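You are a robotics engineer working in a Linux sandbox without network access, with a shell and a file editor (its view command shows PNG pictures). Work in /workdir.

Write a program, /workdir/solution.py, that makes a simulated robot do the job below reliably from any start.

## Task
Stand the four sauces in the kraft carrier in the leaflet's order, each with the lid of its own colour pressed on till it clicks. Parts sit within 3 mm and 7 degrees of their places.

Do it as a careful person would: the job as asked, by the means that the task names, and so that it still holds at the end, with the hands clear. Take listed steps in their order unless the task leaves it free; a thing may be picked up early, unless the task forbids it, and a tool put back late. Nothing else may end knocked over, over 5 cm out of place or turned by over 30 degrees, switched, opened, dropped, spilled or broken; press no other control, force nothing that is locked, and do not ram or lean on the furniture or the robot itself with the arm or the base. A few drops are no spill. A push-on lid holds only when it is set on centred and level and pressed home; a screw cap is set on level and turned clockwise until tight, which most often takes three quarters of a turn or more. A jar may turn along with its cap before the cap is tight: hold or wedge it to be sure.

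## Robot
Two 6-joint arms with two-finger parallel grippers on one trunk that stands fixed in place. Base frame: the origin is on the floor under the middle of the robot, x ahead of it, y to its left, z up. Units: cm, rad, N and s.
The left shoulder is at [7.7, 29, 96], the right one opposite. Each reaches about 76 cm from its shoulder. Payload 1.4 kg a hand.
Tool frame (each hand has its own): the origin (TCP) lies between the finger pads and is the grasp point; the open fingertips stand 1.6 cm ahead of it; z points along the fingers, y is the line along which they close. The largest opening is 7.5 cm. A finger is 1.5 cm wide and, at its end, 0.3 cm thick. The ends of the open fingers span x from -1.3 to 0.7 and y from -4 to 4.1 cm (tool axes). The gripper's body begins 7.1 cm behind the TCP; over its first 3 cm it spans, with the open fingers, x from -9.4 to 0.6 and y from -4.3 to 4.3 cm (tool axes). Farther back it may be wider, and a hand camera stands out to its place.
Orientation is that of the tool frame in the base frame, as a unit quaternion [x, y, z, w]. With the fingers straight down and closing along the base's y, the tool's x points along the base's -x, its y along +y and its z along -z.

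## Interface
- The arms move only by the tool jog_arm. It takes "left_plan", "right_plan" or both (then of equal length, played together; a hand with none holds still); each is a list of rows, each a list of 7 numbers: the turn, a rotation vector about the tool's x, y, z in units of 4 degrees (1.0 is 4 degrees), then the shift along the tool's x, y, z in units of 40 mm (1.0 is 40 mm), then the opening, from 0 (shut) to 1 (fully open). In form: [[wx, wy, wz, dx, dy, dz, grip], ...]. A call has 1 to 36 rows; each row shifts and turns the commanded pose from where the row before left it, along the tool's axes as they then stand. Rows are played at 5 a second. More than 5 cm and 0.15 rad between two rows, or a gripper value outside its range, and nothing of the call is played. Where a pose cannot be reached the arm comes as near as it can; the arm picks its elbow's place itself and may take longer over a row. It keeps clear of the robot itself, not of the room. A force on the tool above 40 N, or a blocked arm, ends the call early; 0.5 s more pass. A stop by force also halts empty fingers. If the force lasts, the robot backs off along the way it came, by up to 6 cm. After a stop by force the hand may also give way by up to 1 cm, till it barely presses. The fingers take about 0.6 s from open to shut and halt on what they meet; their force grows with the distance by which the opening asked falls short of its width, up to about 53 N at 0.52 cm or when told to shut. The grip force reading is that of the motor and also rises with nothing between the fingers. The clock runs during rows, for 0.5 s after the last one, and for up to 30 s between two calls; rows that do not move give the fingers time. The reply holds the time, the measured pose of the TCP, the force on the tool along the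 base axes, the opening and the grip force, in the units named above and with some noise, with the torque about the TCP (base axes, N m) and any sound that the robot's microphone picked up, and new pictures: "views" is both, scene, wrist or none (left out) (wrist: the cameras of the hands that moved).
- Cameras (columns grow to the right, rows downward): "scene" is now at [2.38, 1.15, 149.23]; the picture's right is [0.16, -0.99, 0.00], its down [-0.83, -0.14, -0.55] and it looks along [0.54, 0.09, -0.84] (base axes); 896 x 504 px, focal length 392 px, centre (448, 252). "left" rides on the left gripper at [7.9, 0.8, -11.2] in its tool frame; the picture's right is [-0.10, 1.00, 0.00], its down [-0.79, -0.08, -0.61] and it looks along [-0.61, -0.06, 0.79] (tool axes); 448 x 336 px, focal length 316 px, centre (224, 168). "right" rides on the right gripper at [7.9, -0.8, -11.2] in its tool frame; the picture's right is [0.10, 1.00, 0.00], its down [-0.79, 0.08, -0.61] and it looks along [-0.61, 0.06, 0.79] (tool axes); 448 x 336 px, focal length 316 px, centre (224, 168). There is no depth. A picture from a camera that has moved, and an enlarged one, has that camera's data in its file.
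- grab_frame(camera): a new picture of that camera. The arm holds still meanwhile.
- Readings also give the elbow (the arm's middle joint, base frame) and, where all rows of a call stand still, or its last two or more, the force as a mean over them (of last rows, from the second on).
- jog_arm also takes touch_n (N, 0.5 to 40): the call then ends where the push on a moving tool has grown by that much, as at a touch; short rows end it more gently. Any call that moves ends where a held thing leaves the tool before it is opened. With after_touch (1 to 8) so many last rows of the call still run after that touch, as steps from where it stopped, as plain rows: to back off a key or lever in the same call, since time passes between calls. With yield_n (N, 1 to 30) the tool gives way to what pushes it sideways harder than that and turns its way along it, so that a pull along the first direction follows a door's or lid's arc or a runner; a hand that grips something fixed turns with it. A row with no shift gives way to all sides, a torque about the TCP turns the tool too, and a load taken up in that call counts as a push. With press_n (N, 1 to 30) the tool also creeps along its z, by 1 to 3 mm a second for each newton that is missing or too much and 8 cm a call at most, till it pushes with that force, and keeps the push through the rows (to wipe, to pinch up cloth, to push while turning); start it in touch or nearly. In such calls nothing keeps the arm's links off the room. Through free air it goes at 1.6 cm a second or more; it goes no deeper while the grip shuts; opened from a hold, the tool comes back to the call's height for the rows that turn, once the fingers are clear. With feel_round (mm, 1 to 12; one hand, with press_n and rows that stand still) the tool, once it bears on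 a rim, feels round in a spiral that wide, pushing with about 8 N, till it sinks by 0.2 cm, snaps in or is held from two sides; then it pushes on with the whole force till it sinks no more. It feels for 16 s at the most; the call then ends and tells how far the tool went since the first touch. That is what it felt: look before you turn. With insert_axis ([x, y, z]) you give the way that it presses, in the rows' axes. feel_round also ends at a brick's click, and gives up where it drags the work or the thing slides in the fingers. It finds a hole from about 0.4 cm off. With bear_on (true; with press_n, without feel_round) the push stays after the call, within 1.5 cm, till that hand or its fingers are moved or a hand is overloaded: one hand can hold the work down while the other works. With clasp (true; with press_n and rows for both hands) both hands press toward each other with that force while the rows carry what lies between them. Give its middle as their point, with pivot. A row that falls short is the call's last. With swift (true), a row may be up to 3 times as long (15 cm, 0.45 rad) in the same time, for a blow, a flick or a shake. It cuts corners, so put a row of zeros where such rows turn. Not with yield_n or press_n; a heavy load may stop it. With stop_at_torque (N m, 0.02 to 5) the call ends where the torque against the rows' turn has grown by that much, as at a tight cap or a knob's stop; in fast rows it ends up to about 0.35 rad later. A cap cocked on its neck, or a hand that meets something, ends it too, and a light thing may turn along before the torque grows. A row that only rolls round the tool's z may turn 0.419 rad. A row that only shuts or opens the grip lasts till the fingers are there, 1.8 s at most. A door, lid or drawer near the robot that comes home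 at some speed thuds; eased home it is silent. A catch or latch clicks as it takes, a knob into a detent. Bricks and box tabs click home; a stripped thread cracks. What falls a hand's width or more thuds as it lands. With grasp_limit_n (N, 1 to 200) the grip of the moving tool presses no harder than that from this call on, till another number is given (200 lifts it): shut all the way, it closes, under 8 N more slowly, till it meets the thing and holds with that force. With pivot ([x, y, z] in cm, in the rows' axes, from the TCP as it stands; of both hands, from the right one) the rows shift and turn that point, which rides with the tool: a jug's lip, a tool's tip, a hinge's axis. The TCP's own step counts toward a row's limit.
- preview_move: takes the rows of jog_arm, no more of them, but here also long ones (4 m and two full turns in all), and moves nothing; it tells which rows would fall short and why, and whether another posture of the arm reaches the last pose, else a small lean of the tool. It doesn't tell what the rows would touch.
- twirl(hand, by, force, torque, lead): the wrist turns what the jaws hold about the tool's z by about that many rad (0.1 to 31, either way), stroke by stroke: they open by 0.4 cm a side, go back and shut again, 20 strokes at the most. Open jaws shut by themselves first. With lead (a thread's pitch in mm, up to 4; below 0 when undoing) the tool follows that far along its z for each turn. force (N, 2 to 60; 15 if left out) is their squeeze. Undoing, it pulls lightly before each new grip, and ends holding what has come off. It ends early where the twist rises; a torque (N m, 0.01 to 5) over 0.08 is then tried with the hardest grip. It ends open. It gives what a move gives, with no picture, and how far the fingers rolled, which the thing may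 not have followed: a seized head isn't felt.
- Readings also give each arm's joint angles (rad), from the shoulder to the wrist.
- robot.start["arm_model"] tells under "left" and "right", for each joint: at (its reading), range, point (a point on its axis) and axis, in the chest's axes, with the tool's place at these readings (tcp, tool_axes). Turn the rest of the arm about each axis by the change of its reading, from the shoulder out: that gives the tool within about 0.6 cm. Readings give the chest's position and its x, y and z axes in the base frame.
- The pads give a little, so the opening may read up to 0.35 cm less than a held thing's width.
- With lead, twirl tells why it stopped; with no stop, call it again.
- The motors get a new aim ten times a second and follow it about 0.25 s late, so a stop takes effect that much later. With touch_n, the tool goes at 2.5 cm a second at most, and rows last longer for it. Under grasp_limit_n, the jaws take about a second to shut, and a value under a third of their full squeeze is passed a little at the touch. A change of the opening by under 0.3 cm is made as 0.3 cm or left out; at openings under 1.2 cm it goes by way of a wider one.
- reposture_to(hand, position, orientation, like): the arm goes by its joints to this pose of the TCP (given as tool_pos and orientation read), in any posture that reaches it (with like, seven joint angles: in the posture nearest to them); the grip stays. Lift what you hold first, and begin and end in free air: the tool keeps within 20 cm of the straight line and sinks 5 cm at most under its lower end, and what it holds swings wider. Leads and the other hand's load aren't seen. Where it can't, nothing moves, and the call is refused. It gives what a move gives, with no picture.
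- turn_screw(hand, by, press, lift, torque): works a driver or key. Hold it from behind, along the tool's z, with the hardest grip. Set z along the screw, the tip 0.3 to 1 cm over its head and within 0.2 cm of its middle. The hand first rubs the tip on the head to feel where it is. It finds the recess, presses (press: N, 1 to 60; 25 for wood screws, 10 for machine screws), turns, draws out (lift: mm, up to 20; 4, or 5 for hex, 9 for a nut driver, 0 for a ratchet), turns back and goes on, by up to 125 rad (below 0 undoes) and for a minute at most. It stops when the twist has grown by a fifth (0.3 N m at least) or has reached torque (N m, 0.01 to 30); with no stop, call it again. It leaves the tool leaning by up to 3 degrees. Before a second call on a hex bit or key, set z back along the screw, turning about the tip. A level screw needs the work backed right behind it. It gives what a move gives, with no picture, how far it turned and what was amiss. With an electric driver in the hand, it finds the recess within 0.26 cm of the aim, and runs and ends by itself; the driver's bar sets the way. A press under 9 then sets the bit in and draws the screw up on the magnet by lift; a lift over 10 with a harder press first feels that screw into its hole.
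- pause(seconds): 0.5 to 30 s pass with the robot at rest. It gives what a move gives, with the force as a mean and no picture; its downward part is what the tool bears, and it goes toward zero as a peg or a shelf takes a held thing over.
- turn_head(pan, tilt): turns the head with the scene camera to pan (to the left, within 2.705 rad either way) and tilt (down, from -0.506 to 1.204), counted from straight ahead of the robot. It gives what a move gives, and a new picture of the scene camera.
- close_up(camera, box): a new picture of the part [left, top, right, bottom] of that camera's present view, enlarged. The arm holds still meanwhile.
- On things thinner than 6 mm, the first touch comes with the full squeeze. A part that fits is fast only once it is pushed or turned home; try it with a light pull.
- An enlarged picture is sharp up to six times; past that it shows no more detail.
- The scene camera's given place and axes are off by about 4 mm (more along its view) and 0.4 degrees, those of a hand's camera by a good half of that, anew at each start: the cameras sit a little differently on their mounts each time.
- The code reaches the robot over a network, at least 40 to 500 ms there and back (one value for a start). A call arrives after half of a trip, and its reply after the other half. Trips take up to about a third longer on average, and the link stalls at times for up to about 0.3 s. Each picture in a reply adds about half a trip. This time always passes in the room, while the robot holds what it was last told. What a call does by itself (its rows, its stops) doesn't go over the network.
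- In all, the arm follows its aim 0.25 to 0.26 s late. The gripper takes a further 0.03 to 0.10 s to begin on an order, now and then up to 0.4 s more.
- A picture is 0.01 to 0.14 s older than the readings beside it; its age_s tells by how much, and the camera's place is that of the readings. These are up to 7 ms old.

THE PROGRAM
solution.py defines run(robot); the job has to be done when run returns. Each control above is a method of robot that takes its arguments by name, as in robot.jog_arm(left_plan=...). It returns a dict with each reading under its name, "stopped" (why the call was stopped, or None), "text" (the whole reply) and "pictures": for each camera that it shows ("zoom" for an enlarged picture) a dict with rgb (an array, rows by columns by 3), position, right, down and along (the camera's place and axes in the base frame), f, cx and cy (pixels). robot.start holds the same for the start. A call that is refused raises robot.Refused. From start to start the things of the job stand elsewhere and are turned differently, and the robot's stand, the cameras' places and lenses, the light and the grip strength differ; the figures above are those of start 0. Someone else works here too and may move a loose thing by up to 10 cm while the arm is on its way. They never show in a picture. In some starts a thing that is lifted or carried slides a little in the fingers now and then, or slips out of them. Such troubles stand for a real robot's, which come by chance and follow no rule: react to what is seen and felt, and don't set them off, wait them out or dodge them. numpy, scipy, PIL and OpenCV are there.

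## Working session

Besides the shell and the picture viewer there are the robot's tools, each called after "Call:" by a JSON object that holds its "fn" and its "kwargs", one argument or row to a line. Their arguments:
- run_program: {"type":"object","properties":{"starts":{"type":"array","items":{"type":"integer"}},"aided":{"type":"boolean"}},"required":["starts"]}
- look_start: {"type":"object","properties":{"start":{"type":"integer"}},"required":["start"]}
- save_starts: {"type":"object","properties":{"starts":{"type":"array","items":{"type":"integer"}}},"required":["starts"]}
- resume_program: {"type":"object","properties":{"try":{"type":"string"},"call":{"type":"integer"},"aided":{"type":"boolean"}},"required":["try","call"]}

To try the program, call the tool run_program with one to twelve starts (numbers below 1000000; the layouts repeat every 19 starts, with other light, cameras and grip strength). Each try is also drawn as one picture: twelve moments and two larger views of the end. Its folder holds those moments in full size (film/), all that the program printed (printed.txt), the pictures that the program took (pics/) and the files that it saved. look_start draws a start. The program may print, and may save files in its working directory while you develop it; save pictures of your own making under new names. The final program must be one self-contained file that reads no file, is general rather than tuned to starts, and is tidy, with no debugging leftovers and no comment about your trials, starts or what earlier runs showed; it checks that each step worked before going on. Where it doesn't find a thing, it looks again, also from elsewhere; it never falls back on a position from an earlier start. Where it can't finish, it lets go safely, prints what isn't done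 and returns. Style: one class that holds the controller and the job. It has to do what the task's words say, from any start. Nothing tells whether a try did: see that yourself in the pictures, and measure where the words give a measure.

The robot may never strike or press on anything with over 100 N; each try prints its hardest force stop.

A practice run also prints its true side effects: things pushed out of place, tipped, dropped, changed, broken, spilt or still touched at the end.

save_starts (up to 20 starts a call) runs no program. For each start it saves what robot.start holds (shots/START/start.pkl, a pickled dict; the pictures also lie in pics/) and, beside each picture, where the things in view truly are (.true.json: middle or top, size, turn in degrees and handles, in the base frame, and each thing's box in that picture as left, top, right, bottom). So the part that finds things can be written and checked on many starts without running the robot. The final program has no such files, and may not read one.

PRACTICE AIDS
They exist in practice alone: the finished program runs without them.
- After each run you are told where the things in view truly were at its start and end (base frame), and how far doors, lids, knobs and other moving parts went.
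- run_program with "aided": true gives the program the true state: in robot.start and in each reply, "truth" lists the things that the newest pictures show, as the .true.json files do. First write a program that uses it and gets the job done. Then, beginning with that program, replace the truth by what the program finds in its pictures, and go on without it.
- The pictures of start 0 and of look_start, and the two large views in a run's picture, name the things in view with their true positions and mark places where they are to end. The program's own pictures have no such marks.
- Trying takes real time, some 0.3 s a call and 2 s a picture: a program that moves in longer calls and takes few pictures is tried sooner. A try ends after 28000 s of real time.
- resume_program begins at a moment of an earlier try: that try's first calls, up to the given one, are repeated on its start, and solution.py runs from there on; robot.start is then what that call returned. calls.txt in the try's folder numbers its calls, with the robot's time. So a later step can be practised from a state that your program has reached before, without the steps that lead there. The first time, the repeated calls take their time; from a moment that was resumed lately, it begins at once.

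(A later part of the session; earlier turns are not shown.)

```bash
cd /workdir/dev && cat p5_job.py
```

```text
# ---------------------------------------------------------------- the job

HANDS = ("left", "right")
SIDE = {"left": 1, "right": -1}
GRIP_FORCE = {"cup": 10, "lid": 28, "carrier": 10}
HARDEST_PRESS = 33
CLEAR_HEIGHT = TABLE + 9
NEAREST, EASY_REACH, FARTHEST = 28.5, 55.5, 64.0
HEAD_POSES = ((0.0, 0.95), (0.3, 0.95), (-0.3, 0.95), (0.0, 0.75), (0.5, 1.1), (-0.5, 1.1))
MOST_STEPS = 40


class SauceJob:
    """The controller of both arms and the job that they do."""

    def __init__(self, robot):
        self.robot, self.state = robot, robot.start
        self.model = {hand: make_chain(robot.start, hand) for hand in HANDS}
        self.chain = dict(self.model)
        self.hand_camera = {hand: make_view(robot.start["pictures"][hand]) for hand in HANDS}
        self.mount = {hand: relative(self.reading(hand), Pose(view.origin, view.axes))
                      for hand, view in self.hand_camera.items()}
        self.links = {hand: self.motors(hand) for hand in HANDS}
        self.command = dict(self.links)
        self.lead = {hand: np.array([-FRICTION, FRICTION]) for hand in HANDS}
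        self.opening = {hand: FULL_OPENING for hand in HANDS}
        self.held = {hand: None for hand in HANDS}
        self.stopped, self.clicks, self.troubles = set(), 0, 0
        self.head, self.close_ups = None, []
        self.order, self.carrier, self.trays, self.table_edge = None, None, [], None
        self.loose, self.askew, self.contents, self.cups, self.clicked = {}, [], {}, {}, set()

    # ------------------------------------------------------------ readings

    def call(self, control, **arguments):
        reply = getattr(self.robot, control)(**arguments)
        self.clicks += any(word in str(reply.get("heard")) for word in ("snap", "click"))
        if "left_tool_pos" in reply:
            self.state = reply
            for hand in HANDS:
                motors = self.motors(hand)
                self.links[hand] = np.clip(self.links[hand], motors - BACKLASH, motors + BACKLASH)
        return reply

    def reading(self, hand):
        return Pose(np.array(self.state[hand + "_tool_pos"]),
                    Rotation.from_quat(self.state[hand + "_orientation"]).as_matrix())

    def motors(self, hand):
        angles = np.array(self.state[hand + "_joint angles"])[JOINTS]
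        tool, jacobian = forward(self.model[hand], angles)
        return angles + np.linalg.pinv(jacobian[:3]) @ (self.reading(hand).p - tool.p)

    def tool(self, hand):
        """The tool's true pose, as far as the pictures have shown it."""
        return forward(self.chain[hand], self.links[hand])[0]

    def width(self, hand):
        return self.state[hand + "_grip_width"]

    # ------------------------------------------------------------ moving

    def play(self, hand, commands, rests=1, **options):
        """Send joint commands as rows of the tool's motion."""
        grip, rows = self.opening[hand] / FULL_OPENING, []
        aims = [forward(self.model[hand], angles)[0] for angles in (self.command[hand], *commands)]
        for aim, goal in zip(aims, aims[1:]):
            spin, shift = turn_vector(aim.R.T @ goal.R), goal.p - aim.p
            count = int(max(np.linalg.norm(spin) / 0.14, np.linalg.norm(shift) / 4.8)) + 1
            for k in range(count):
                axes = aim.R @ turn(spin * k / count)
                rows.append([*(spin / count / (4 * DEG)), *(shift @ axes / count / 4), grip])
        rows = np.array(rows + [[0] * 6 + [grip]] * rests).tolist()
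        for k in range(0, len(rows), 36):
            reply = self.call("jog_arm", **{hand + "_plan": rows[k:k + 36]}, **options)
            if reply["stopped"] or "out of reach" in reply["text"]:
                self.command[hand] = self.motors(hand)
                self.stopped.add(hand)
                raise RuntimeError(reply["stopped"] or "the arm fell short")
        if commands:
            self.command[hand] = commands[-1]

    def drive(self, hand, path, learn=True):
        """Lead the joints along a path of angles.

        A joint only moves once its command is ahead of it by its friction and backlash, so each
        command leads by that much. The leads are learnt from where the joints come to rest.
        """
        low, high = self.lead[hand] + [-BACKLASH, BACKLASH]
        links, start = self.links[hand], self.links[hand]
        lead, commands = np.clip(self.command[hand] - links, low, high), []
        for angles in path:
            step = angles - links
            lead = np.clip(lead + step * (high - low) / 0.003, low, high)
            if not commands:
                commands.append(links + lead)
            links = links + step
            commands.append(links + lead)
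        self.play(hand, commands, rests=2)
        if learn:
            lag = commands[-1] - self.motors(hand)
            for row, limit in enumerate((low, high)):
                driven = (lead == limit) & (np.abs(links - start) > 0.002)
                self.lead[hand][row] += 0.35 * driven * (lag - self.lead[hand][row])
            self.lead[hand] = np.clip(self.lead[hand], np.outer([-2.2, 0.2], FRICTION),
                                      np.outer([-0.2, 2.2], FRICTION))

    def move(self, hand, *goals, speed=14.0, learn=True):
        """Move the tool through poses along straight lines."""
        pose, angles, path = self.tool(hand), self.links[hand], []
        for goal in goals:
            spin, shift = turn_vector(goal.R @ pose.R.T), goal.p - pose.p
            seconds = max(np.linalg.norm(shift) / speed, np.linalg.norm(spin) / 0.45)
            for part in (1 - np.cos(np.linspace(0, np.pi, int(5 * seconds) + 3)[1:])) / 2:
                between = Pose(pose.p + part * shift, turn(part * spin) @ pose.R)
                angles = inverse(self.chain[hand], between, angles)
                path.append(angles)
            pose = goal
        self.drive(hand, path, learn)

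    def nudge(self, hand, point, goal, tolerance):
        """Bring a point of the tool over a goal with the wrist, whose joints move most finely."""
        for _ in range(7):
            tool, jacobian = forward(self.chain[hand], self.links[hand])
            miss = (goal - placed(tool, point))[:2]
            if np.linalg.norm(miss) < tolerance:
                break
            levers = jacobian[:3, 3:5] + np.cross(jacobian[3:, 3:5].T, tool.R @ point).T
            change = np.zeros(6)
            change[3:5] = np.clip(np.linalg.solve(levers[:2], miss), -0.04, 0.04)
            self.drive(hand, [self.links[hand] + change * part for part in (0.5, 1)])

    def press(self, hand):
        """Push straight down, ever harder, till it clicks. Tells whether it did."""
        start, clicks = self.command[hand], self.clicks
        give = give_of(self.chain[hand], self.links[hand])
        for force in np.arange(3, HARDEST_PRESS + 1, 3):
            self.play(hand, [start + give * (force - 1.5), start + give * force])
            if self.clicks > clicks:
                break
        self.play(hand, [start + give * force * part for part in (0.75, 0.5, 0.25, 0)])
        return self.clicks > clicks

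    def grip(self, hand, opening, force=None):
        self.opening[hand] = min(opening, FULL_OPENING)
        self.play(hand, [], rests=4, **({"grasp_limit_n": force} if force else {}))

    def rise(self, hand, height=CLEAR_HEIGHT, speed=8.0):
        tool = self.tool(hand)
        if tool.p[2] < height - 0.5:
            self.move(hand, lifted(tool, height - tool.p[2]), speed=speed, learn=False)

    def renew_command(self, hand):
        """After a stop the commanded pose is not known exactly: command the pose that is read."""
        here, angles = self.reading(hand), self.motors(hand)
        self.call("reposture_to", hand=hand, position=here.p.tolist(),
                  orientation=Rotation.from_matrix(here.R).as_quat().tolist(),
                  like=list(self.state[hand + "_joint angles"]))
        self.command[hand] = angles
        self.stopped.discard(hand)

    def park(self, hand):
        """Take a hand out of the head camera's way."""
        aside = Pose(np.array([24.0, 43 * SIDE[hand], TABLE + 23]), tool_axes(0, 0))
        self.chain[hand] = self.model[hand]
        if np.linalg.norm(self.tool(hand).p - aside.p) > 3:
            self.move(hand, aside, speed=18)

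    # ------------------------------------------------------------ looking with the head

    def head_view(self, middle, half):
        """An enlarged view of the head camera on a box of space."""
        corners = middle + np.array(list(itertools.product((-1, 1), repeat=3))) * half
        pixels = project(self.head, corners)
        size = self.head.rgb.shape[1::-1]
        box = np.clip([pixels.min(axis=0), pixels.max(axis=0)], 0, size).astype(int)
        reply = self.call("close_up", camera="scene", box=box.ravel().tolist())
        return make_view(reply["pictures"]["zoom"])._replace(origin=self.head.origin)

    def view_round(self, spot):
        """An enlarged view with a margin round a spot on the table."""
        for view in self.close_ups:
            if in_sight(view, spot + 4.5 * compass(8)).all():
                return view
        self.close_ups.append(self.head_view(spot, [14, 14, 1]))
        return self.close_ups[-1]

    def survey(self):
        """Find the carrier, what it holds and what lies about; after trouble, from elsewhere."""
        pan, tilt = HEAD_POSES[self.troubles]
        self.head = make_view(self.call("turn_head", pan=pan, tilt=tilt)["pictures"]["scene"])
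        self.close_ups = []
        if self.order is None:
            self.order = read_order(self.head_view([81, 5, TABLE + 13], [9, 27, 13]))
        if self.order is None:
            raise RuntimeError("the leaflet cannot be read")
        self.find_carrier()
        self.loose, self.askew = {}, []
        for colour in sorted(set(COLOURS) - self.clicked):
            spots = [spot for spot in spot_colour(self.head, colour) if spot[0] > 18
                     and min(self.distance(hand, spot) for hand in HANDS) < FARTHEST + 2]
            self.find_loose(colour, spots)
            if self.troubles:
                self.find_askew(colour, spots)
        if self.table_edge is None:
            self.find_trays()

    def find_carrier(self):
        ahead = yaw_of(self.carrier.R[:, 0]) if self.cups else -np.pi / 2
        for rough in ([self.carrier] if self.cups else []) + spot_carrier(self.head)[:4]:
            rough = upright(rough.p, ahead + wrapped(yaw_of(rough.R[:, 0]) - ahead, np.pi))
            view = self.head_view(rough.p, np.abs(rough.R[:, :2]) @ (CARRIER_HALF + 2) + 2 * UP)
            fit = locate(view, carrier_outline(self.contents), rough, 1.0, (2, 1.5, 0.1 * DEG, 0.2),
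                         np.array([-3, 0, 3]) * DEG)
            if fit.share > 0.45:
                break
        else:
            raise RuntimeError("the carrier is not to be seen")
        # The carrier stands on the table; that tells how far the camera is off along its view.
        ray = fit.pose.p - view.origin
        error = ray * (rough.p[2] - fit.pose.p[2]) / ray[2]
        self.head, view = (seen._replace(origin=seen.origin + error) for seen in (self.head, view))
        self.carrier = upright(fit.pose.p + error, yaw_of(fit.pose.R[:, 0]))
        found = {k: seated_thing(view, self.carrier, k) for k in range(4)}
        self.contents = {k: thing for k, thing in found.items() if thing}
        self.cups = {k: colour if kind == "cup" else self.cups.get(k, colour)
                     for k, (kind, colour, _) in self.contents.items()}

    def missing(self, colour):
        """The kinds of thing of a colour that have not been found."""
        found = [*self.loose, *(there[:2] for there in self.contents.values()),
                 *(("cup", sauce) for sauce in self.cups.values())]
        return [kind for kind in RADIUS if (kind, colour) not in found]

    def find_loose(self, colour, spots):
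        """Find the cup and the lid of a colour where they stand on the table or a tray."""
        seats = [(there.kind, self.seat(there.kind, k)) for k, there in self.contents.items()]
        bodies = [body_points(*seat) for seat in seats] + [placed(self.carrier, CARRIER_BOX)]
        spots = [spot for spot in spots
                 if all(np.linalg.norm((spot - seat.p)[:2]) > 3 for _, seat in seats)]
        for spot in spots[:6]:
            if self.missing(colour):
                kind, pose = loose_thing(hidden(self.view_round(spot), bodies, 0.05), colour, spot)
                if kind in self.missing(colour):
                    self.loose[kind, colour] = pose

    def find_askew(self, colour, spots):
        """Look for a missing thing that has fallen on a rim or on other things."""
        for kind, spot in itertools.product(self.missing(colour), spots[:3]):
            fit = askew_thing(self.view_round(spot), kind, colour, spot)
            if fit.share > 0.52 and fit.seen > 0.9 and kind in self.missing(colour):
                self.loose[kind, colour] = fit.pose
                self.askew.append((kind, colour))

    def find_trays(self):
        for kind in RADIUS:
            places = [pose.p for (sort, _), pose in self.loose.items() if sort == kind]
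            if len(places) > 1:
                self.trays.append(spot_tray(self.head, places))
        self.table_edge = spot_table_edge(self.head, placed(self.carrier, CARRIER_RIM)[:, 0].min())

    # ------------------------------------------------------------ looking with a hand

    def hand_view(self, hand, zoom_on=None, zoom=1.5):
        """A view of a hand's camera from where it truly is, with the hand masked out."""
        tool = self.tool(hand)
        camera = composed(tool, self.mount[hand])
        if zoom_on is None:
            picture = self.call("grab_frame", camera=hand)["pictures"][hand]
        else:
            whole = self.hand_camera[hand]._replace(origin=camera.p, axes=camera.R)
            size = np.array(whole.rgb.shape[1::-1])
            corner = np.clip(project(whole, zoom_on) - size / zoom / 2, 0, size - size / zoom)
            box = np.r_[corner, corner + size / zoom].astype(int).tolist()
            picture = self.call("close_up", camera=hand, box=box)["pictures"]["zoom"]
        view = make_view(picture)._replace(origin=camera.p, axes=camera.R)
        inner = np.array([0, self.width(hand) / 2, 0])
        finger = np.vstack([FINGER + inner, FINGER * [1, 0, 1] + inner])
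        parts = [placed(tool, part) for part in (finger, finger * [1, -1, 1], PALM)]
        return hidden(view, parts, 0.15)

    def take_bearings(self, hand, seen, known, first):
        """Correct the tool's pose so that a thing it sees lies where it is known to."""
        if lean_of(seen.R @ known.R.T) > (9 if first else 4) * DEG:
            raise RuntimeError("a thing leans otherwise than it did")
        chain, tool = self.chain[hand], self.tool(hand)
        error = relative(tool, composed(known, relative(seen, tool)))
< truncated lines 290-373 >
...ms()]
        things += [(there.kind, self.seat(there.kind, k)) for k, there in self.contents.items()]
        gaps = [9.0]
        for kind, pose in things:
            if but is None or np.linalg.norm((pose.p - but.p)[:2]) > 2:
                low = points[points[:, 2] < pose.p[2] + BODY_RINGS[kind][-1][1] + 0.3]
                gaps += list(np.linalg.norm((low - pose.p)[:, :2], axis=1) - RADIUS[kind])
        return min(gaps)

    def finger_room(self, kind, pose, R):
        """The room that fingers have beside a thing, when they are opened just enough for it."""
        tips = placed(grasp_pose(kind, pose, R), finger_tips(2 * RADIUS[kind] + 1.0))
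        low = tips[tips[:, 2] < self.carrier.p[2]]
        return min([self.room(tips, pose), *outside_box(self.carrier, CARRIER_HALF, low)])

    def best_axes(self, hand, kind, pose, lean, push=0):
        """The merit of the best tool axes that reach a thing's place, and those axes; or None."""
        if self.distance(hand, pose.p) > FARTHEST:
            return None
        arm, ways = self.model[hand], []
        for offset in np.arange(-90, 91, 15) * DEG:
            R = tool_axes(yaw_of(pose.p - arm.points[0]) + offset, lean)
            room = self.finger_room(kind, pose, R)
            if room > 0.1:
                askance = abs(R[:, 1] @ pose.R[:, 2])
                ways.append((min(room, 1.3) - 0.3 * abs(offset) - 5 * askance, R))
        for merit, R in sorted(ways, key=lambda way: -way[0]):
            goal = grasp_pose(kind, pose, R)
            if reaches(arm, [goal], push) and reaches(arm, [lifted(goal, 7)]):
                return merit, R
        return None

    def plan_carry(self, kind, source, target, push=0):
        """A hand and its axes at both ends, or None; after repeated trouble, the next best.

        The axes lean alike at both ends, so that the thing stays level.
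        """
        plans = []
        for lean, hand in itertools.product(LEANS, HANDS):
            taking = self.best_axes(hand, kind, source, lean)
            setting = taking and self.best_axes(hand, kind, target, lean, push)
            if setting:
                merit = taking[0] + setting[0] - 2.5 * lean - 0.01 * self.distance(hand, source.p)
                plans.append((merit, (hand, taking[1], setting[1])))
        plans.sort(key=lambda plan: -plan[0])
        return plans[self.troubles // 2 % len(plans)][1] if plans else None

    def free_places(self, kind):
        """Places where a thing can stand clear of all else, the nearest to both arms first."""
        spots = [np.array([x, y, TABLE]) for x in np.arange(self.table_edge + 6, 52, 2.0)
                 for y in np.arange(-40, 41, 2.0)]
        spots.sort(key=lambda spot: max(self.distance(hand, spot) for hand in HANDS))
        places = []
        for spot in spots:
            rims = np.array([outside_box(tray, TRAY_HALF, spot) for tray in self.trays] + [9])
            if (self.room(spot[None]) > 5 and np.abs(rims).min() > 4
                    and outside_box(self.carrier, CARRIER_HALF, spot) > 7):
                places.append(upright(spot + (FOOT[kind] + TRAY_FLOOR * (rims.min() < 0)) * UP))
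        return places

    def stretch(self, carrier):
        """How far the arms have to reach for the carrier's pockets; too near counts as too far."""
        pockets = placed(carrier, np.outer(POCKETS[[0, -1]], [1, 0, 0]))
        return max(EASY_REACH + NEAREST - pockets[:, 0].min(),
                   *(self.distance(hand, pocket) for pocket in pockets for hand in HANDS))

    def room_for_carrier(self, carrier):
        rim = placed(carrier, CARRIER_RIM)
        return min(self.room(rim - CARRIER_HEIGHT * UP), rim[:, 0].min() - self.table_edge,
                   *(outside_box(tray, TRAY_HALF, rim).min() for tray in self.trays))

    def plan_slide(self):
        """The least slide that brings the carrier within easy reach, with a hand and a hold."""
        yaw = yaw_of(self.carrier.R[:, 0])
        slides = list(itertools.product(np.arange(-21, 10, 1.5), np.arange(-12, 13, 1.5),
                                        np.arange(-75, 76, 15) * DEG))
        slid = lambda slide, part: upright(self.carrier.p + part * np.r_[slide[:2], 0],
                                           yaw + part * slide[2])
        costs = [max(self.stretch(slid(slide, 1)), EASY_REACH - 3)
                 + 0.08 * (np.hypot(*slide[:2]) + 12 * abs(slide[2])) for slide in slides]
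        room = min(self.room_for_carrier(self.carrier), 1.5) - 0.1
        for k in np.argsort(costs):
            if costs[k] > self.stretch(self.carrier) - 1:
                break
            path = [slid(slides[k], part) for part in np.linspace(0, 1, 7)]
            if all(self.room_for_carrier(pose) > room for pose in path[::-1]):
                for hold, width in carrier_holds(self.contents):
                    for hand in HANDS:
                        poses = [composed(pose, hold) for pose in path[::3]]
                        poses += [lifted(pose, 7) for pose in poses[::-2]]
                        if reaches(self.model[hand], poses):
                            return hand, hold, width, path
        return None

    # ------------------------------------------------------------ handling

    def lower_round(self, hand, goal, look, tolerance, sink=0.0):
        """Lower the open fingers round a thing, taking bearings by a look at each stage."""
        tips = 1.2 * UP
        self.move(hand, lifted(goal, 6.5))
        look(first=True)
        for _ in range(3):
            self.move(hand, lifted(goal, 2.6), speed=6)
            look(first=False)
            self.nudge(hand, tips, placed(goal, tips), tolerance)
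            self.move(hand, lifted(goal, -sink), speed=3.5, learn=False)
            look(first=False)
            miss = placed(self.tool(hand), tips) - placed(goal, tips)
            if np.linalg.norm(miss[:2]) < 0.4 and miss[2] < 0.4 + 2 * sink:
                return
        raise RuntimeError("the fingers do not get round the thing")

    def slide_carrier(self, hand, hold, width, path):
        self.opening[hand] = min(width + 1.6, FULL_OPENING)
        self.lower_round(hand, composed(self.carrier, hold),
                         lambda first: self.sight_carrier(hand, self.hand_view(hand), first), 0.1)
        hold = relative(self.carrier, self.tool(hand))
        self.grip(hand, 0, GRIP_FORCE["carrier"])
        if abs(self.width(hand) - width) > 0.6:
            raise RuntimeError("the fingers missed the carrier")
        self.move(hand, *(composed(pose, hold) for pose in path[2::2]), speed=6, learn=False)
        self.carrier = path[-1]
        self.let_go(hand)

    def pick(self, hand, thing, R):
        """Take a thing; for a lid the fingertips go down till they touch what it lies on."""
        (kind, colour), pose = thing, self.place_of(thing)
        spare = np.clip(self.finger_room(kind, pose, R) - 0.5, 0, 0.8)
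        self.opening[hand] = 2 * RADIUS[kind] + 1.0 + spare
        self.lower_round(hand, grasp_pose(kind, pose, R),
                         lambda first: self.sight_thing(hand, thing, pose, first),
                         0.1 + spare / 8, sink=0.2 if kind == "lid" else 0.0)
        grasp = relative(self.tool(hand), upright(pose.p))
        self.grip(hand, 0, GRIP_FORCE[kind])
        if abs(self.width(hand) - 2 * RADIUS[kind]) > 0.6:
            raise RuntimeError(f"the fingers missed the {colour} {kind}")
        centred = Pose(grasp.p * [1, 0, 1], grasp.R)
        self.held[hand] = Load(kind, colour, centred, pose, self.chain[hand])
        self.note_taken(thing)

    def over(self, hand, place, R, rise):
        """The tool's pose, close to the axes R, that holds its thing level over a place."""
        grasp = self.held[hand].grasp
        R = turn(np.cross(R @ grasp.R[:, 2], UP)) @ R
        return Pose(place.p + rise * UP - R @ grasp.p, R)

    def held_off(self, hand, place):
        """The pose of the thing in a hand, seen from a place."""
        return relative(upright(place.p), composed(self.tool(hand), self.held[hand].grasp))

    def line_up(self, hand, seat, first=False):
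        view = self.sight_held(hand, self.hand_view(hand, None if first else seat.p, 1.3))
        self.sight_carrier(hand, view, first)

    def let_go(self, hand):
        self.grip(hand, self.width(hand) + 1.3)
        self.held[hand] = None
        self.rise(hand, speed=5)

    def carry(self, hand, place, R, least_rise):
        """Carry the held thing to above a place, just high enough to clear all else."""
        load = self.held[hand]
        height = TABLE + FOOT[load.kind] + 5.5
        self.rise(hand, height - (self.tool(hand).R @ load.grasp.p)[2])
        self.move(hand, self.over(hand, place, R, max(height - place.p[2], least_rise)))

    def put_down(self, hand, back=True):
        """Set the held thing down where it was taken from, or else on a free place."""
        load = self.held[hand]
        self.chain[hand] = load.bearings
        lean = np.arccos(-load.grasp.R[2, 2])
        back &= outside_box(self.carrier, CARRIER_HALF, load.source.p) > 0
        for place in [load.source] * int(back) + self.free_places(load.kind):
            way = self.best_axes(hand, load.kind, place, lean)
            if way:
                self.carry(hand, place, way[1], 0)
                self.move(hand, self.over(hand, place, way[1], -0.4), speed=3, learn=False)
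                return self.let_go(hand)
        raise RuntimeError("there is no free place")

    def set_cup(self, hand, seat, R):
        self.move(hand, self.over(hand, seat, R, 2.5), speed=6)
        self.line_up(hand, seat)
        self.nudge(hand, self.held[hand].grasp.p, seat.p, 0.1)
        self.move(hand, self.over(hand, seat, R, -0.2), speed=2.5, learn=False)
        self.line_up(hand, seat)
        off = self.held_off(hand, seat)
        return np.linalg.norm(off.p[:2]) < 0.35 and off.p[2] < 0.4 and lean_of(off.R) < 8 * DEG

    def set_lid(self, hand, seat, R):
        self.move(hand, self.over(hand, seat, R, 1.6), speed=5)
        self.line_up(hand, seat)
        self.nudge(hand, self.held[hand].grasp.p, seat.p, 0.05)
        clicks = self.clicks
        self.move(hand, self.over(hand, seat, R, 0.2), speed=2, learn=False)
        self.line_up(hand, seat)
        off = self.held_off(hand, seat)
        centred = np.linalg.norm(off.p[:2]) < 0.4 and lean_of(off.R) < 6 * DEG
        return self.clicks > clicks or centred and self.press(hand)

    def fetch(self, kind, pocket):
        """Bring a pocket its cup, or that cup its lid; or else shift what stands in the way."""
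        thing, seat = (kind, self.order[pocket]), self.seat(kind, pocket)
        source, there = self.place_of(thing), self.contents.get(pocket)
        if there and there[:2] not in (thing, ("cup", thing[1])):
            return self.shift_aside([there[:2]])
        plan = self.plan_carry(kind, source, seat, HARDEST_PRESS if kind == "lid" else 0)
        if plan is None:
            return self.shift_aside([thing] + [other for other, pose in self.loose.items()
                                               if np.linalg.norm(pose.p - source.p) < 8])
        hand, R_source, R_seat = plan
        self.pick(hand, thing, R_source)
        self.sight_held(hand, self.hand_view(hand, source.p))
        self.carry(hand, seat, R_seat, 4.0 if kind == "cup" else 5.5)
        return self.set_home(hand, pocket, seat, R_seat)

    def shift_aside(self, things):
        """Move the first of some things that a hand can take to a free place."""
        for thing in things:
            plan = self.plan_carry(thing[0], self.place_of(thing), self.place_of(thing))
            if plan:
                self.pick(plan[0], thing, plan[1])
                return self.put_down(plan[0], back=False)
        raise RuntimeError("no hand can take the {1} {0}".format(*things[0]))

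    def set_home(self, hand, pocket, seat, R):
        kind, colour = self.held[hand][:2]
        self.line_up(hand, seat, first=True)
        for _ in range(3):
            if (self.set_cup if kind == "cup" else self.set_lid)(hand, seat, R):
                self.contents[pocket], self.cups[pocket] = Seated(kind, colour, (0, 0)), colour
                self.clicked |= {colour} if kind == "lid" else set()
                return self.let_go(hand)
            self.move(hand, self.over(hand, seat, R, 3.5), speed=4)
            self.line_up(hand, seat)
        raise RuntimeError(f"the {colour} {kind} does not go home")

    # ------------------------------------------------------------ the job as a whole

    def steps_left(self):
        """The leaflet's steps that are still to do: all the cups, then all the lids."""
        wanted = list(enumerate(self.order or [""] * 4))
        closed = {k: there.colour for k, there in self.contents.items()
                  if there.kind == "lid" and there.colour in self.clicked}
        return ([("cup", k) for k, colour in wanted if self.cups.get(k) != colour]
                + [("lid", k) for k, colour in wanted if closed.get(k) != colour])

    def clear_hands(self):
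        """Put down what is held and take both hands out of the way."""
        for hand in HANDS:
            if self.held[hand] and self.width(hand) < 2 * RADIUS[self.held[hand].kind] - 1:
                self.held[hand] = None
            if not self.held[hand] and self.opening[hand] == 0:
                self.let_go(hand)
            self.rise(hand)
            if hand in self.stopped:
                self.renew_command(hand)
            if self.held[hand]:
                self.put_down(hand)
            self.park(hand)

    def take_step(self):
        """Clear away what has fallen, or bring the carrier within reach, or do the next step."""
        if self.askew:
            return self.shift_aside(self.askew)
        slide = self.stretch(self.carrier) > EASY_REACH and self.plan_slide()
        return self.slide_carrier(*slide) if slide else self.fetch(*self.steps_left()[0])

    def work(self):
        """Look before each step, so that the last one is checked and moved things are found."""
        for count in itertools.count():
            try:
                self.clear_hands()
                if self.troubles >= len(HEAD_POSES) or count > MOST_STEPS:
                    break
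                self.survey()
                if not self.steps_left():
                    break
                self.take_step()
                self.troubles = 0
            except (RuntimeError, ValueError, self.robot.Refused) as trouble:
                print("Trouble:", trouble)
                self.troubles += 1
                if self.troubles > len(HEAD_POSES) + 2:
                    break
        left = [f"the {kind} in pocket {pocket + 1}" for kind, pocket in self.steps_left()]
        print("Not done: " + ", ".join(left) if left else "All four sauces stand closed in order.")


def run(robot):
    SauceJob(robot).work()
```

```bash
cd /workdir/dev && sed -n 285,378p p5_job.py
```

```text
        """Correct the tool's pose so that a thing it sees lies where it is known to."""
        if lean_of(seen.R @ known.R.T) > (9 if first else 4) * DEG:
            raise RuntimeError("a thing leans otherwise than it did")
        chain, tool = self.chain[hand], self.tool(hand)
        error = relative(tool, composed(known, relative(seen, tool)))
        self.chain[hand] = chain._replace(tool=composed(chain.tool, error))

    def sight_thing(self, hand, thing, known, first):
        """Take bearings on a cup or lid, at first from farther off and with a wider search."""
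        kind, colour = thing
        view = self.hand_view(hand, None if first else known.p)
        span, doubt = (2.5, (3, 2, 4 * DEG, 0.001)) if first else (0.6, (1, 1, 1 * DEG, 0.001))
        fit = locate(view, round_outline(kind, colour), known, span, doubt)
        found = fit.share > 0.35
        if first:
            found = fit.share > 0.5 and colour_of(view, kind, fit.pose) == colour
        if not found or np.linalg.norm((fit.pose.p - known.p)[:2]) > 2.5 + 0.5 * self.troubles:
            raise RuntimeError(f"the {colour} {kind} is not where it was")
        self.take_bearings(hand, fit.pose, known, first)

    def sight_held(self, hand, view):
        """Find how the thing sits in the fingers. Gives the view with the thing masked out.

        It counts as having slid only if another pose fits clearly better than the last one.
        """
        load, tool = self.held[hand], self.tool(hand)
        outline = round_outline("squeezed cup" if load.kind == "cup" else "lid", load.colour)
        whole, last = view._replace(free=np.ones_like(view.free)), composed(tool, load.grasp)
        fit = refine(whole, outline, last, last, (0.1, 0.1, 1.5 * DEG, 0.001), (0.15, 0.1))
        if fit.share < 0.7:
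            tipped = [Pose(last.p, turn(angle * DEG * tool.R[:, 1]) @ last.R)
                      for angle in (0, -12, 12, -24, 24)]
            slid = max((locate(whole, outline, pose, 0.8, (0.5, 0.5, 3 * DEG, 0.001))
                        for pose in tipped), key=lambda other: other.share)
            if slid.share > fit.share + 0.15:
                fit = slid
        if fit.share < 0.3:
            raise RuntimeError(f"the {load.colour} {load.kind} is not as it was in the fingers")
        self.held[hand] = load._replace(grasp=relative(tool, fit.pose))
        return hidden(view, [body_points(load.kind, fit.pose)], 0.1)

    def sight_carrier(self, hand, view, first):
        """Take bearings on the carrier; it must fit better than it does one pocket along."""
        outline, wide = carrier_outline(self.contents), (2, 2, 4 * DEG, 5 * DEG)
        fit = refine(view, outline, self.carrier, self.carrier, (0.2, 0.2, 0.7 * DEG, 1.5 * DEG))
        if first or fit.share < 0.6:
            far = locate(view, outline, self.carrier, 2.5, wide, np.array([-4, 0, 4]) * DEG)
            along = [composed(far.pose, upright([step, 0, 0])) for step in 2 * POCKETS[1:3]]
            rivals = [refine(view, outline, pose, pose, wide) for pose in along]
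            colours = [(colour_of(view, there.kind, seat_of(far.pose, there.kind, k)), there.colour)
                       for k, there in self.contents.items()]
            if (max(map(support, rivals)) > support(far) + 0.015
                    or any(seen not in (None, known) for seen, known in colours)):
                raise RuntimeError("the carrier has been moved")
            if first or far.share > fit.share + 0.15:
                fit = far
        if fit.share < 0.45:
            raise RuntimeError("the carrier is not where it was")
        self.take_bearings(hand, fit.pose, self.carrier, first)

    # ------------------------------------------------------------ planning

    def seat(self, kind, pocket):
        """Where a cup sits in a pocket, or a lid on that cup."""
        there = self.contents.get(pocket)
        return seat_of(self.carrier, kind, pocket, there.shift if there else (0, 0))

    def place_of(self, thing):
        for pocket, there in self.contents.items():
            if there[:2] == thing:
                return self.seat(there.kind, pocket)
        if thing not in self.loose:
            raise RuntimeError("the {1} {0} is not to be seen".format(*thing))
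        return self.loose[thing]

    def note_taken(self, thing):
        self.loose.pop(thing, None)
        for pocket, there in list(self.contents.items()):
            if there[:2] == thing and there.kind == "lid":
                self.contents[pocket] = Seated("cup", self.cups[pocket], there.shift)
            elif there[:2] == thing:
                del self.contents[pocket], self.cups[pocket]

    def distance(self, hand, point):
        return np.linalg.norm((point - self.model[hand].points[0])[:2])

    def room(self, points, but=None):
        """How far points keep from the cups and lids that reach up to them."""
        things = [(kind, pose) for (kind, _), pose in self.loose.items()]
        things += [(there.kind, self.seat(there.kind, k)) for k, there in self.contents.items()]
        gaps = [9.0]
        for kind, pose in things:
            if but is None or np.linalg.norm((pose.p - but.p)[:2]) > 2:
                low = points[points[:, 2] < pose.p[2] + BODY_RINGS[kind][-1][1] + 0.3]
```

```bash
cd /workdir/dev && cat p2_vision.py p3_survey.py
```

```text
# ---------------------------------------------------------------- pictures

def make_view(picture):
    """A picture with its camera; the colours are scaled so that the pale table reads 1."""
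    rgb = picture["rgb"].astype(np.float32)
    pixels = rgb[::4, ::4].reshape(-1, 3)
    pixels = pixels[np.ptp(pixels, axis=1) < 0.3 * pixels.max(axis=1) + 1]
    level = pixels.mean(axis=1)
    low, high = np.percentile(level, [65, 92])
    white = np.median(pixels[(level >= low) & (level <= high)], axis=0) + 1
    axes = Rotation.from_matrix(np.c_[picture["right"], picture["down"], picture["along"]])
    shades = cv2.medianBlur(np.log(rgb / white + 0.15), 5)
    return View(rgb / white, shades, np.array(picture["position"], float),
                axes.as_matrix(), picture["f"], np.array([picture["cx"], picture["cy"]]) - 0.5,
                np.pad(np.ones(np.subtract(rgb.shape[:2], 6), np.uint8), 3))


def project(view, points):
    local = (points - view.origin) @ view.axes
    return view.centre + view.f * local[..., :2] / np.maximum(local[..., 2:], 0.5)


def sample(image, pixels):
    """Values of an image at pixels given as an array [a, b, 2]; zero outside it."""
    pixels = np.clip(pixels, -9, 9999).astype(np.float32)
    return cv2.remap(image, pixels, None, cv2.INTER_LINEAR)


def in_sight(view, points):
    return sample(view.free, project(view, points)[None])[0] > 0


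def hidden(view, bodies, margin=0.2):
    """The view with convex bodies, each given by its corners, masked out."""
    free = view.free.copy()
    for corners in bodies:
        hull = cv2.convexHull(np.round(project(view, corners)).astype(np.int32))
        width = 2 * margin * view.f / np.linalg.norm(corners.mean(axis=0) - view.origin)
        cv2.fillConvexPoly(free, hull, 0)
        cv2.polylines(free, [hull], True, 0, int(width) + 1)
    return view._replace(free=free)


def likeness(rgb, colour):
    """How much each pixel has of a colour, from 0 to 1."""
    r, g, b = np.moveaxis(rgb, -1, 0)
    top = rgb.max(axis=-1) + 0.03
    if colour == "red":
        value = (r - np.maximum(g, b) - np.maximum(g - b, 0)) / top / 0.5
    elif colour == "yellow":
        value = ((np.minimum(r, g) - b - np.abs(r - 1.2 * g)) / top - 0.15) / 0.35
    elif colour == "green":
        value = (g - np.maximum(r, b)) / top / 0.3
    elif colour == "black":
        value = np.minimum((0.7 - top) / 0.35, (0.5 - np.ptp(rgb, axis=-1) / top) / 0.25)
    else:
        value = np.minimum.reduce([((r - b) / top - 0.17) / 0.12, (0.8 - (r - b) / top) / 0.1,
                                   (g - b) / top / 0.1, (r - g) / top / 0.08])
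    return np.clip(value, 0, 1).astype(np.float32)


# An outline is what a thing's edges look like from an eye given in the thing's own frame: points,
# their tangents (the thing lies to their left) and the tint that falls off across each edge,
# followed by how much a change of any other tint counts there.

def round_outline(kind, colour, offset=(0, 0, 0), count=72):
    radii, heights = np.array(EDGE_RINGS[kind]).T
    outward = compass(count)

    def outline(eye):
        eye = eye - offset
        scale = eye[2] / np.maximum(eye[2] - heights, 0.1)
        extent = np.outer(outward @ eye, 1 - scale) + radii * scale
        ring = extent.argmax(axis=1) if kind == "lid" else extent.argmin(axis=1)
        points = outward * radii[ring, None] + np.outer(heights[ring], UP)
        shoulder = outward[(outward @ eye > 0.3 * eye[2]) & (kind == "lid")]
        points = np.vstack([points, shoulder * LID_SHOULDER[0] + LID_SHOULDER[1] * UP])
        tints = np.array([TINTS[colour]] * count + [TINTS["bright"]] * len(shoulder))
        tints = np.c_[tints, np.full(len(tints), 0.3 if kind == "lid" else 0.0)]
        return points + offset, np.cross(UP, np.vstack([outward, shoulder])), tints
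    return outline


def carrier_outline(contents):
    """The carrier with what it holds, given as {pocket: Seated}."""
    corners = rectangle(CARRIER_HALF)
    rounds = [round_outline(kind, colour, (POCKETS[k] + dx, dy, SEAT_HEIGHT[kind]), 40)
              for k, (kind, colour, (dx, dy)) in contents.items()]
    rounds += [round_outline("pocket", "no kraft" if k in contents else "black", (x, 0, 0), 40)
               for k, x in enumerate(POCKETS)]

    def outline(eye):
        parts = [thing(eye) for thing in rounds]
        for a, b in zip(corners, np.roll(corners, -1, axis=0)):
            count = int(np.linalg.norm(b - a) / 0.4)
            along = (b - a) / np.linalg.norm(b - a)
            side = a + np.outer((np.arange(count) + 0.5) / count, b - a)
            faces_eye = (eye - a) @ np.cross(along, UP) > 0
            parts.append((side - faces_eye * CARRIER_HEIGHT * UP, np.tile(along, (count, 1)),
                          np.tile((*TINTS["kraft"], 0), (count, 1))))
        points, tangents, tints = map(np.vstack, zip(*parts))
        owners = np.repeat(range(len(parts)), [len(part[0]) for part in parts])
        shown = np.ones(len(points), bool)
        for owner, (k, (kind, _, _)) in enumerate(contents.items()):
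            for height in (0.6, 1.0, 1.4, 1.9):
                rays = points + (eye - points) * (height - points[:, 2:]) / (eye[2] - points[:, 2:])
                covered = np.hypot(rays[:, 0] - POCKETS[k], rays[:, 1]) < RADIUS[kind] + 0.15
                shown &= ~covered | (owners == owner) | (points[:, 2] > height)
        return points[shown], tangents[shown], tints[shown]
    return outline


def traced(view, outline, pose):
    """An outline's points, with their outward normals in the picture and their tints."""
    points, tangents, tints = outline(pose.R.T @ (view.origin - pose.p))
    points = placed(pose, points)
    step = project(view, points + 0.01 * tangents @ pose.R.T) - project(view, points)
    step /= np.linalg.norm(step, axis=1, keepdims=True) + 1e-9
    return points, np.c_[-step[:, 1], step[:, 0]], tints


def search(view, outline, pose, span, yaws, step=0.2):
    """Poses round the given one whose outlines lie on edges, the best first."""
    ray = pose.p - view.origin
    blur = max(0.5 * step * view.f / np.linalg.norm(ray), 0.8)
    soft = cv2.GaussianBlur(view.shades, (0, 0), blur)
    slopes = [cv2.Sobel(soft, -1, *order) * blur / 8 for order in ((1, 0), (0, 1))]
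    ray /= np.linalg.norm(ray)
    ticks = step * np.arange(-np.ceil(span / step), np.ceil(span / step) + 1)
    shifts = np.array(list(itertools.product(ticks, ticks))) @ np.cross(ray, view.axes.T[:2])
    found = []
    for yaw, depth in itertools.product(yaws, np.linspace(-0.7, 0.7, 3 + 2 * (span > 1)) * span):
        moved = Pose(pose.p + depth * ray, turn(yaw * UP) @ pose.R)
        points, normals, tints = (part[::2] for part in traced(view, outline, moved))
        pixels = project(view, points + shifts[:, None])
        fall = -sum(np.sum(sample(slope, pixels) * tints[:, :3], axis=2) * normal
                    for slope, normal in zip(slopes, normals.T))
        free = sample(view.free, pixels)
        evidence = np.clip(fall / (np.abs(fall) + 0.05), -0.2, 1) * free
        scores = evidence.sum(axis=1) / (free.sum(axis=1) + 0.2 * len(points))
        scores -= 0.01 * np.linalg.norm(shifts, axis=1)
        found.append((scores.max(), Pose(moved.p + shifts[scores.argmax()], moved.R)))
    return [pose for _, pose in sorted(found, key=lambda item: -item[0])]


def find_edges(view, pixels, normals, tints, reach):
    """Along each normal: how far off the tint falls most steeply, and whether that is an edge."""
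    steps = np.arange(-np.ceil(reach) - 2, np.ceil(reach) + 2.1, 0.5)
    line = pixels[:, None] + steps[:, None] * normals[:, None]
    across = np.c_[-normals[:, 1], normals[:, 0]][:, None]
    shades = sum(sample(view.shades, line + k * across) for k in (-2, -1, 0, 1, 2)) / 5
    slopes = -gaussian_filter1d(shades, 1.8, axis=1, order=1)
    fall = np.maximum(np.sum(slopes * tints[:, None, :3], axis=2),
                      np.linalg.norm(slopes, axis=2) * tints[:, 3:])
    merit = fall * sample(view.free, line) / (1 + (steps / (1.5 * reach)) ** 2)
    rows, k = np.arange(len(pixels)), merit[:, 4:-4].argmax(axis=1) + 4
    before, peak, after = fall[rows, k - 1], fall[rows, k], fall[rows, k + 1]
    fine = np.clip(0.5 * (before - after) / np.minimum(before - 2 * peak + after, -1e-9), -1, 1)
    sharp = (peak > 0.01) & (peak >= np.maximum(before, after))
    return steps[k] + 0.5 * fine, sharp


def refine(view, outline, pose, expected, doubt, reaches=(0.4, 0.25, 0.15, 0.1)):
    """Fit a pose to the edges near its outline.

    The expected pose counts too, with a doubt given as (sideways, in height, in lean, in yaw).
    The fit tells the share of the visible outline that lies on edges, and how much is visible.
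    """
    firmness = 1 / np.repeat(doubt, [2, 1, 2, 1]) ** 2
    per_cm = view.f / np.linalg.norm(pose.p - view.origin)
    grain = max(0.025, 0.5 / per_cm)
    for reach in reaches:
        points, normals, tints = traced(view, outline, pose)
        seen = in_sight(view, points)
        if seen.sum() < 8:
            return Fit(pose, 0.0, 0.0)
        points, normals = points[seen], normals[seen]
        pixels = project(view, points)
        offsets, sharp = find_edges(view, pixels, normals, tints[seen], max(reach * per_cm, 1.5))
        edges, local = pixels + offsets[:, None] * normals, (points - pose.p) @ pose.R
        for width in np.geomspace(max(reach, grain), max(reach / 3, grain), 5):
            points = placed(pose, local)
            pixels = project(view, points)
            depth = (points - view.origin) @ view.axes[:, 2]
            miss = np.sum((pixels - edges) * normals, axis=1) * depth / view.f
            pull = np.c_[normals, -np.sum(normals * (pixels - view.centre), axis=1) / view.f]
            pull = pull @ view.axes.T
            jacobian = np.c_[pull, np.cross(points - pose.p, pull)]
            weighted = jacobian.T * sharp / (1 + (miss / width) ** 2) ** 2 * 0.3 / grain ** 2
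            off = np.r_[pose.p - expected.p, turn_vector(pose.R @ expected.R.T)]
            change = -np.linalg.solve(weighted @ jacobian + np.diag(firmness),
                                      weighted @ miss + firmness * off)
            pose = Pose(pose.p + change[:3], turn(change[3:]) @ pose.R)
    return Fit(pose, np.mean(sharp & (np.abs(miss) < 2 * grain)), seen.mean())


def locate(view, outline, expected, span, doubt, yaws=(0,)):
    """The best fit of an outline within a span of where it is expected."""
    guesses = [expected] + search(view, outline, expected, span, yaws)[:6]
    fits = [refine(view, outline, guess, expected, doubt) for guess in guesses]
    return max(fits, key=lambda fit: fit.share * fit.seen / (fit.seen + 0.1))


def support(fit):
    """How much a fit's visible outline speaks for it, less what speaks against it."""
    return fit.seen * (fit.share - 0.4)


def colour_of(view, kind, pose):
    """The colour of a cup's sauce or of a lid's top, or None."""
    top = EDGE_RINGS[kind][0 if kind == "cup" else -1][1]
    points = placed(pose, np.vstack([compass(24) * r for r in (0.6, 1.2, 1.7)]) + top * UP)
    points = points[in_sight(view, points)]
    if len(points) < 6:
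        return None
    rgb = sample(view.rgb, project(view, points)[None])[0]
    amounts = {colour: np.percentile(likeness(rgb, colour), 75) for colour in COLOURS}
    amounts["black"] *= 0.6
    colour = max(amounts, key=amounts.get)
    return colour if amounts[colour] > 0.2 else None


# ---------------------------------------------------------------- the table from the head camera

CELL = 0.25
TABLE_X, TABLE_Y = np.arange(8, 76, CELL), np.arange(-62, 54, CELL)


def from_above(view, height):
    """The work area at a height, as a map with rows along x and columns along y."""
    x, y = np.meshgrid(TABLE_X, TABLE_Y, indexing="ij")
    return sample(view.rgb, project(view, np.dstack([x, y, np.full_like(x, height)])))


def stencil(half, yaw=0.0):
    """The coordinates of the cells round a point, in axes turned by yaw."""
    ticks = np.arange(-half, half + CELL / 2, CELL)
    x, y = np.meshgrid(ticks, ticks, indexing="ij")
    return x * np.cos(yaw) + y * np.sin(yaw), y * np.cos(yaw) - x * np.sin(yaw)


def contrast(image, inside, outside):
    return cv2.filter2D(image, -1, (inside / inside.sum() - outside / outside.sum()))


def peaks(scores, least, apart):
    """The cells of a map's peaks, the highest first."""
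    tops = (scores == maximum_filter(scores, int(apart / CELL) + 1)) & (scores > least)
    return np.argwhere(tops)[np.argsort(-scores[tops])]


def spot_carrier(view):
    """Rough poses of kraft bars of the carrier's size with no kraft round them, the best first."""
    kraft = likeness(from_above(view, TABLE + CARRIER_HEIGHT - 0.5), "kraft")
    yaws, scores = np.arange(0, 180, 6) * DEG, []
    for yaw in yaws:
        x, y = stencil(16, yaw)
        beyond = np.maximum(np.abs(x) - CARRIER_HALF[0], np.abs(y) - CARRIER_HALF[1])
        solid = (beyond < 0) & (np.hypot(x[..., None] - POCKETS, y[..., None]).min(axis=2) > 2.2)
        scores.append(contrast(kraft, solid, (beyond > 0.6) & (beyond < 2.5)))
    best = yaws[np.argmax(scores, axis=0)]
    return [upright([TABLE_X[row], TABLE_Y[column], TABLE + CARRIER_HEIGHT], best[row, column])
            for row, column in peaks(np.max(scores, axis=0), 0.2, 12)]


def spot_colour(view, colour):
    """The rough places of patches of a colour that stand out all round, the clearest first."""
    above = from_above(view, TABLE + 2.3)
    steps = np.round(compass(12)[:, :2] * 3.4 / CELL).astype(int)
    tinted = np.log(above + 0.15) @ np.float32(TINTS[colour])
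    inside, soft = (cv2.GaussianBlur(tinted, (0, 0), blur / CELL) for blur in (1.0, 0.3))
    falls = np.sort([inside - np.roll(soft, step, (0, 1)) for step in steps], axis=0)
    scores = falls[1:5].mean(axis=0) * cv2.blur(likeness(above, colour), (11, 11))
    return [np.array([TABLE_X[row], TABLE_Y[column], TABLE + 2.3])
            for row, column in peaks(scores, 0.08, 3)]


def behind_spot(view, kind, spot, rise, R):
    """The pose of a thing that shows as a patch of colour, if it stands so high over the table."""
    middle = np.mean([z for _, z in EDGE_RINGS[kind]])
    ray = spot - view.origin
    ray *= (TABLE + rise + FOOT[kind] + middle - view.origin[2]) / ray[2]
    return Pose(view.origin + ray - middle * R[:, 2], R)


def loose_thing(view, colour, spot):
    """Whether a patch of colour is a cup or a lid, or neither (None), and its pose."""
    fits = {kind: locate(view, round_outline(kind, colour),
                         behind_spot(view, kind, spot, TRAY_FLOOR, np.eye(3)), 1.0,
                         (2.0, 0.3, 0.3 * DEG, 0.001)) for kind in RADIUS}
    kind = max(fits, key=lambda kind: fits[kind].share)
    fit = fits[kind]
    clear = fit.share > 0.5 and fit.seen > 0.45 and colour_of(view, kind, fit.pose) == colour
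    return kind if clear else None, upright(fit.pose.p)


def askew_thing(view, kind, colour, spot):
    """The best fit to a patch of colour of a thing that may lean, or lie on top of others."""
    leans = np.vstack([np.zeros(3), compass(6) * 15 * DEG, compass(8) * 30 * DEG])
    outline, fits = round_outline(kind, colour), []
    for rise, lean in itertools.product((0.5, 3.0), leans):
        pose = behind_spot(view, kind, spot, rise, turn(lean))
        fits.append(refine(view, outline, search(view, outline, pose, 1.0, [0])[0], pose,
                           (2.0, 0.7, 8 * DEG, 0.001)))
    return max(fits, key=support)


def seated_thing(view, carrier, pocket):
    """What sits on top in a pocket, centred and level, or None."""
    best = (0.35, None)
    for kind in RADIUS:
        seat = seat_of(carrier, kind, pocket)
        colour = colour_of(view, kind, seat)
        if colour:
            fit = refine(view, round_outline(kind, colour), seat, seat, (0.3, 0.05, DEG, 0.001))
            shift = relative(seat, fit.pose).p[:2]
            if fit.share > best[0] and np.linalg.norm(shift) < 0.3:
                best = (fit.share, Seated(kind, colour, tuple(shift)))
    return best[1]


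def spot_tray(view, contents):
    """The pose of the square tray round some things: its four rims all have to show."""
    grey = cv2.GaussianBlur(np.log(from_above(view, TABLE + TRAY_RIM).mean(axis=2) + 0.1),
                            (0, 0), 0.7)
    slopes = np.array([cv2.Sobel(grey, -1, 0, 1), cv2.Sobel(grey, -1, 1, 0)]) / 8
    middle = np.median(contents, axis=0)
    ticks = np.arange(-4, 4.1, CELL)
    centres = np.array([(x, y) for x in ticks for y in ticks]) + middle[:2]
    best = (-1, None)
    for yaw in np.arange(0, 90, 2) * DEG:
        sides = []
        for outward in compass(4)[:, :2] @ turn(yaw * UP)[:2, :2].T:
            along = np.array([-outward[1], outward[0]])
            across = np.abs(np.tensordot(outward, slopes, 1))
            edge = across / (across + 2 * np.abs(np.tensordot(along, slopes, 1)) + 0.03)
            rim = (TRAY_HALF - 0.2) * outward + np.outer(np.linspace(-7.5, 7.5, 24), along)
            cells = (centres[:, None] + rim - [TABLE_X[0], TABLE_Y[0]]) / CELL
            edge = cv2.blur(edge.astype(np.float32), (3, 3))
            sides.append(sample(edge, cells[..., ::-1]).mean(axis=1))
        scores = np.prod(sides, axis=0)
        if scores.max() > best[0]:
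            best = (scores.max(), upright([*centres[scores.argmax()], TABLE], yaw))
    return best[1]


def spot_table_edge(view, inside):
    """The x of the table's near edge, going from x = inside toward the dark floor."""
    strip = from_above(view, TABLE)[:, np.abs(TABLE_Y) < 14].max(axis=2)
    level = gaussian_filter1d(np.median(strip, axis=1), 2)
    top = np.median(level[(TABLE_X > inside - 2) & (TABLE_X < inside + 10)])
    dark = TABLE_X[(level < 0.55 * top) & (TABLE_X < inside)]
    return min(dark.max() + 2.0, inside) if len(dark) else inside


def read_order(view):
    """The colours, left to right, of the largest even row of four discs on the leaflet."""
    maps = {colour: likeness(view.rgb, colour) for colour in COLOURS}
    discs = {}
    for colour in ("red", "green"):
        _, _, boxes, middles = cv2.connectedComponentsWithStats((maps[colour] > 0.5).view(np.uint8))
        discs[colour] = [(middle, w) for (_, _, w, h, area), middle in zip(boxes[1:], middles[1:])
                         if w > 6 and 0.6 < h / w < 1.3 and area > 0.6 * w * h]
    spots = np.vstack([compass(8)[:, :2] * r for r in (0.12, 0.25)])
    best = (0, None)
    for (red, width), (green, other) in itertools.product(discs["red"], discs["green"]):
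        for order in itertools.permutations(COLOURS):
            pitch = (green - red) / (order.index("green") - order.index("red"))
            if not (1.05 < pitch[0] / width < 1.6 and abs(pitch[1]) < 0.4 * pitch[0]
                    and 0.75 < other / width < 1.33):
                continue
            match = min(sample(maps[colour], (red + (k - order.index("red")) * pitch
                                              + width * spots)[None]).mean()
                        for k, colour in enumerate(order))
            if match > 0.45 and match * width > best[0]:
                best = (match * width, order)
    return best[1]
```

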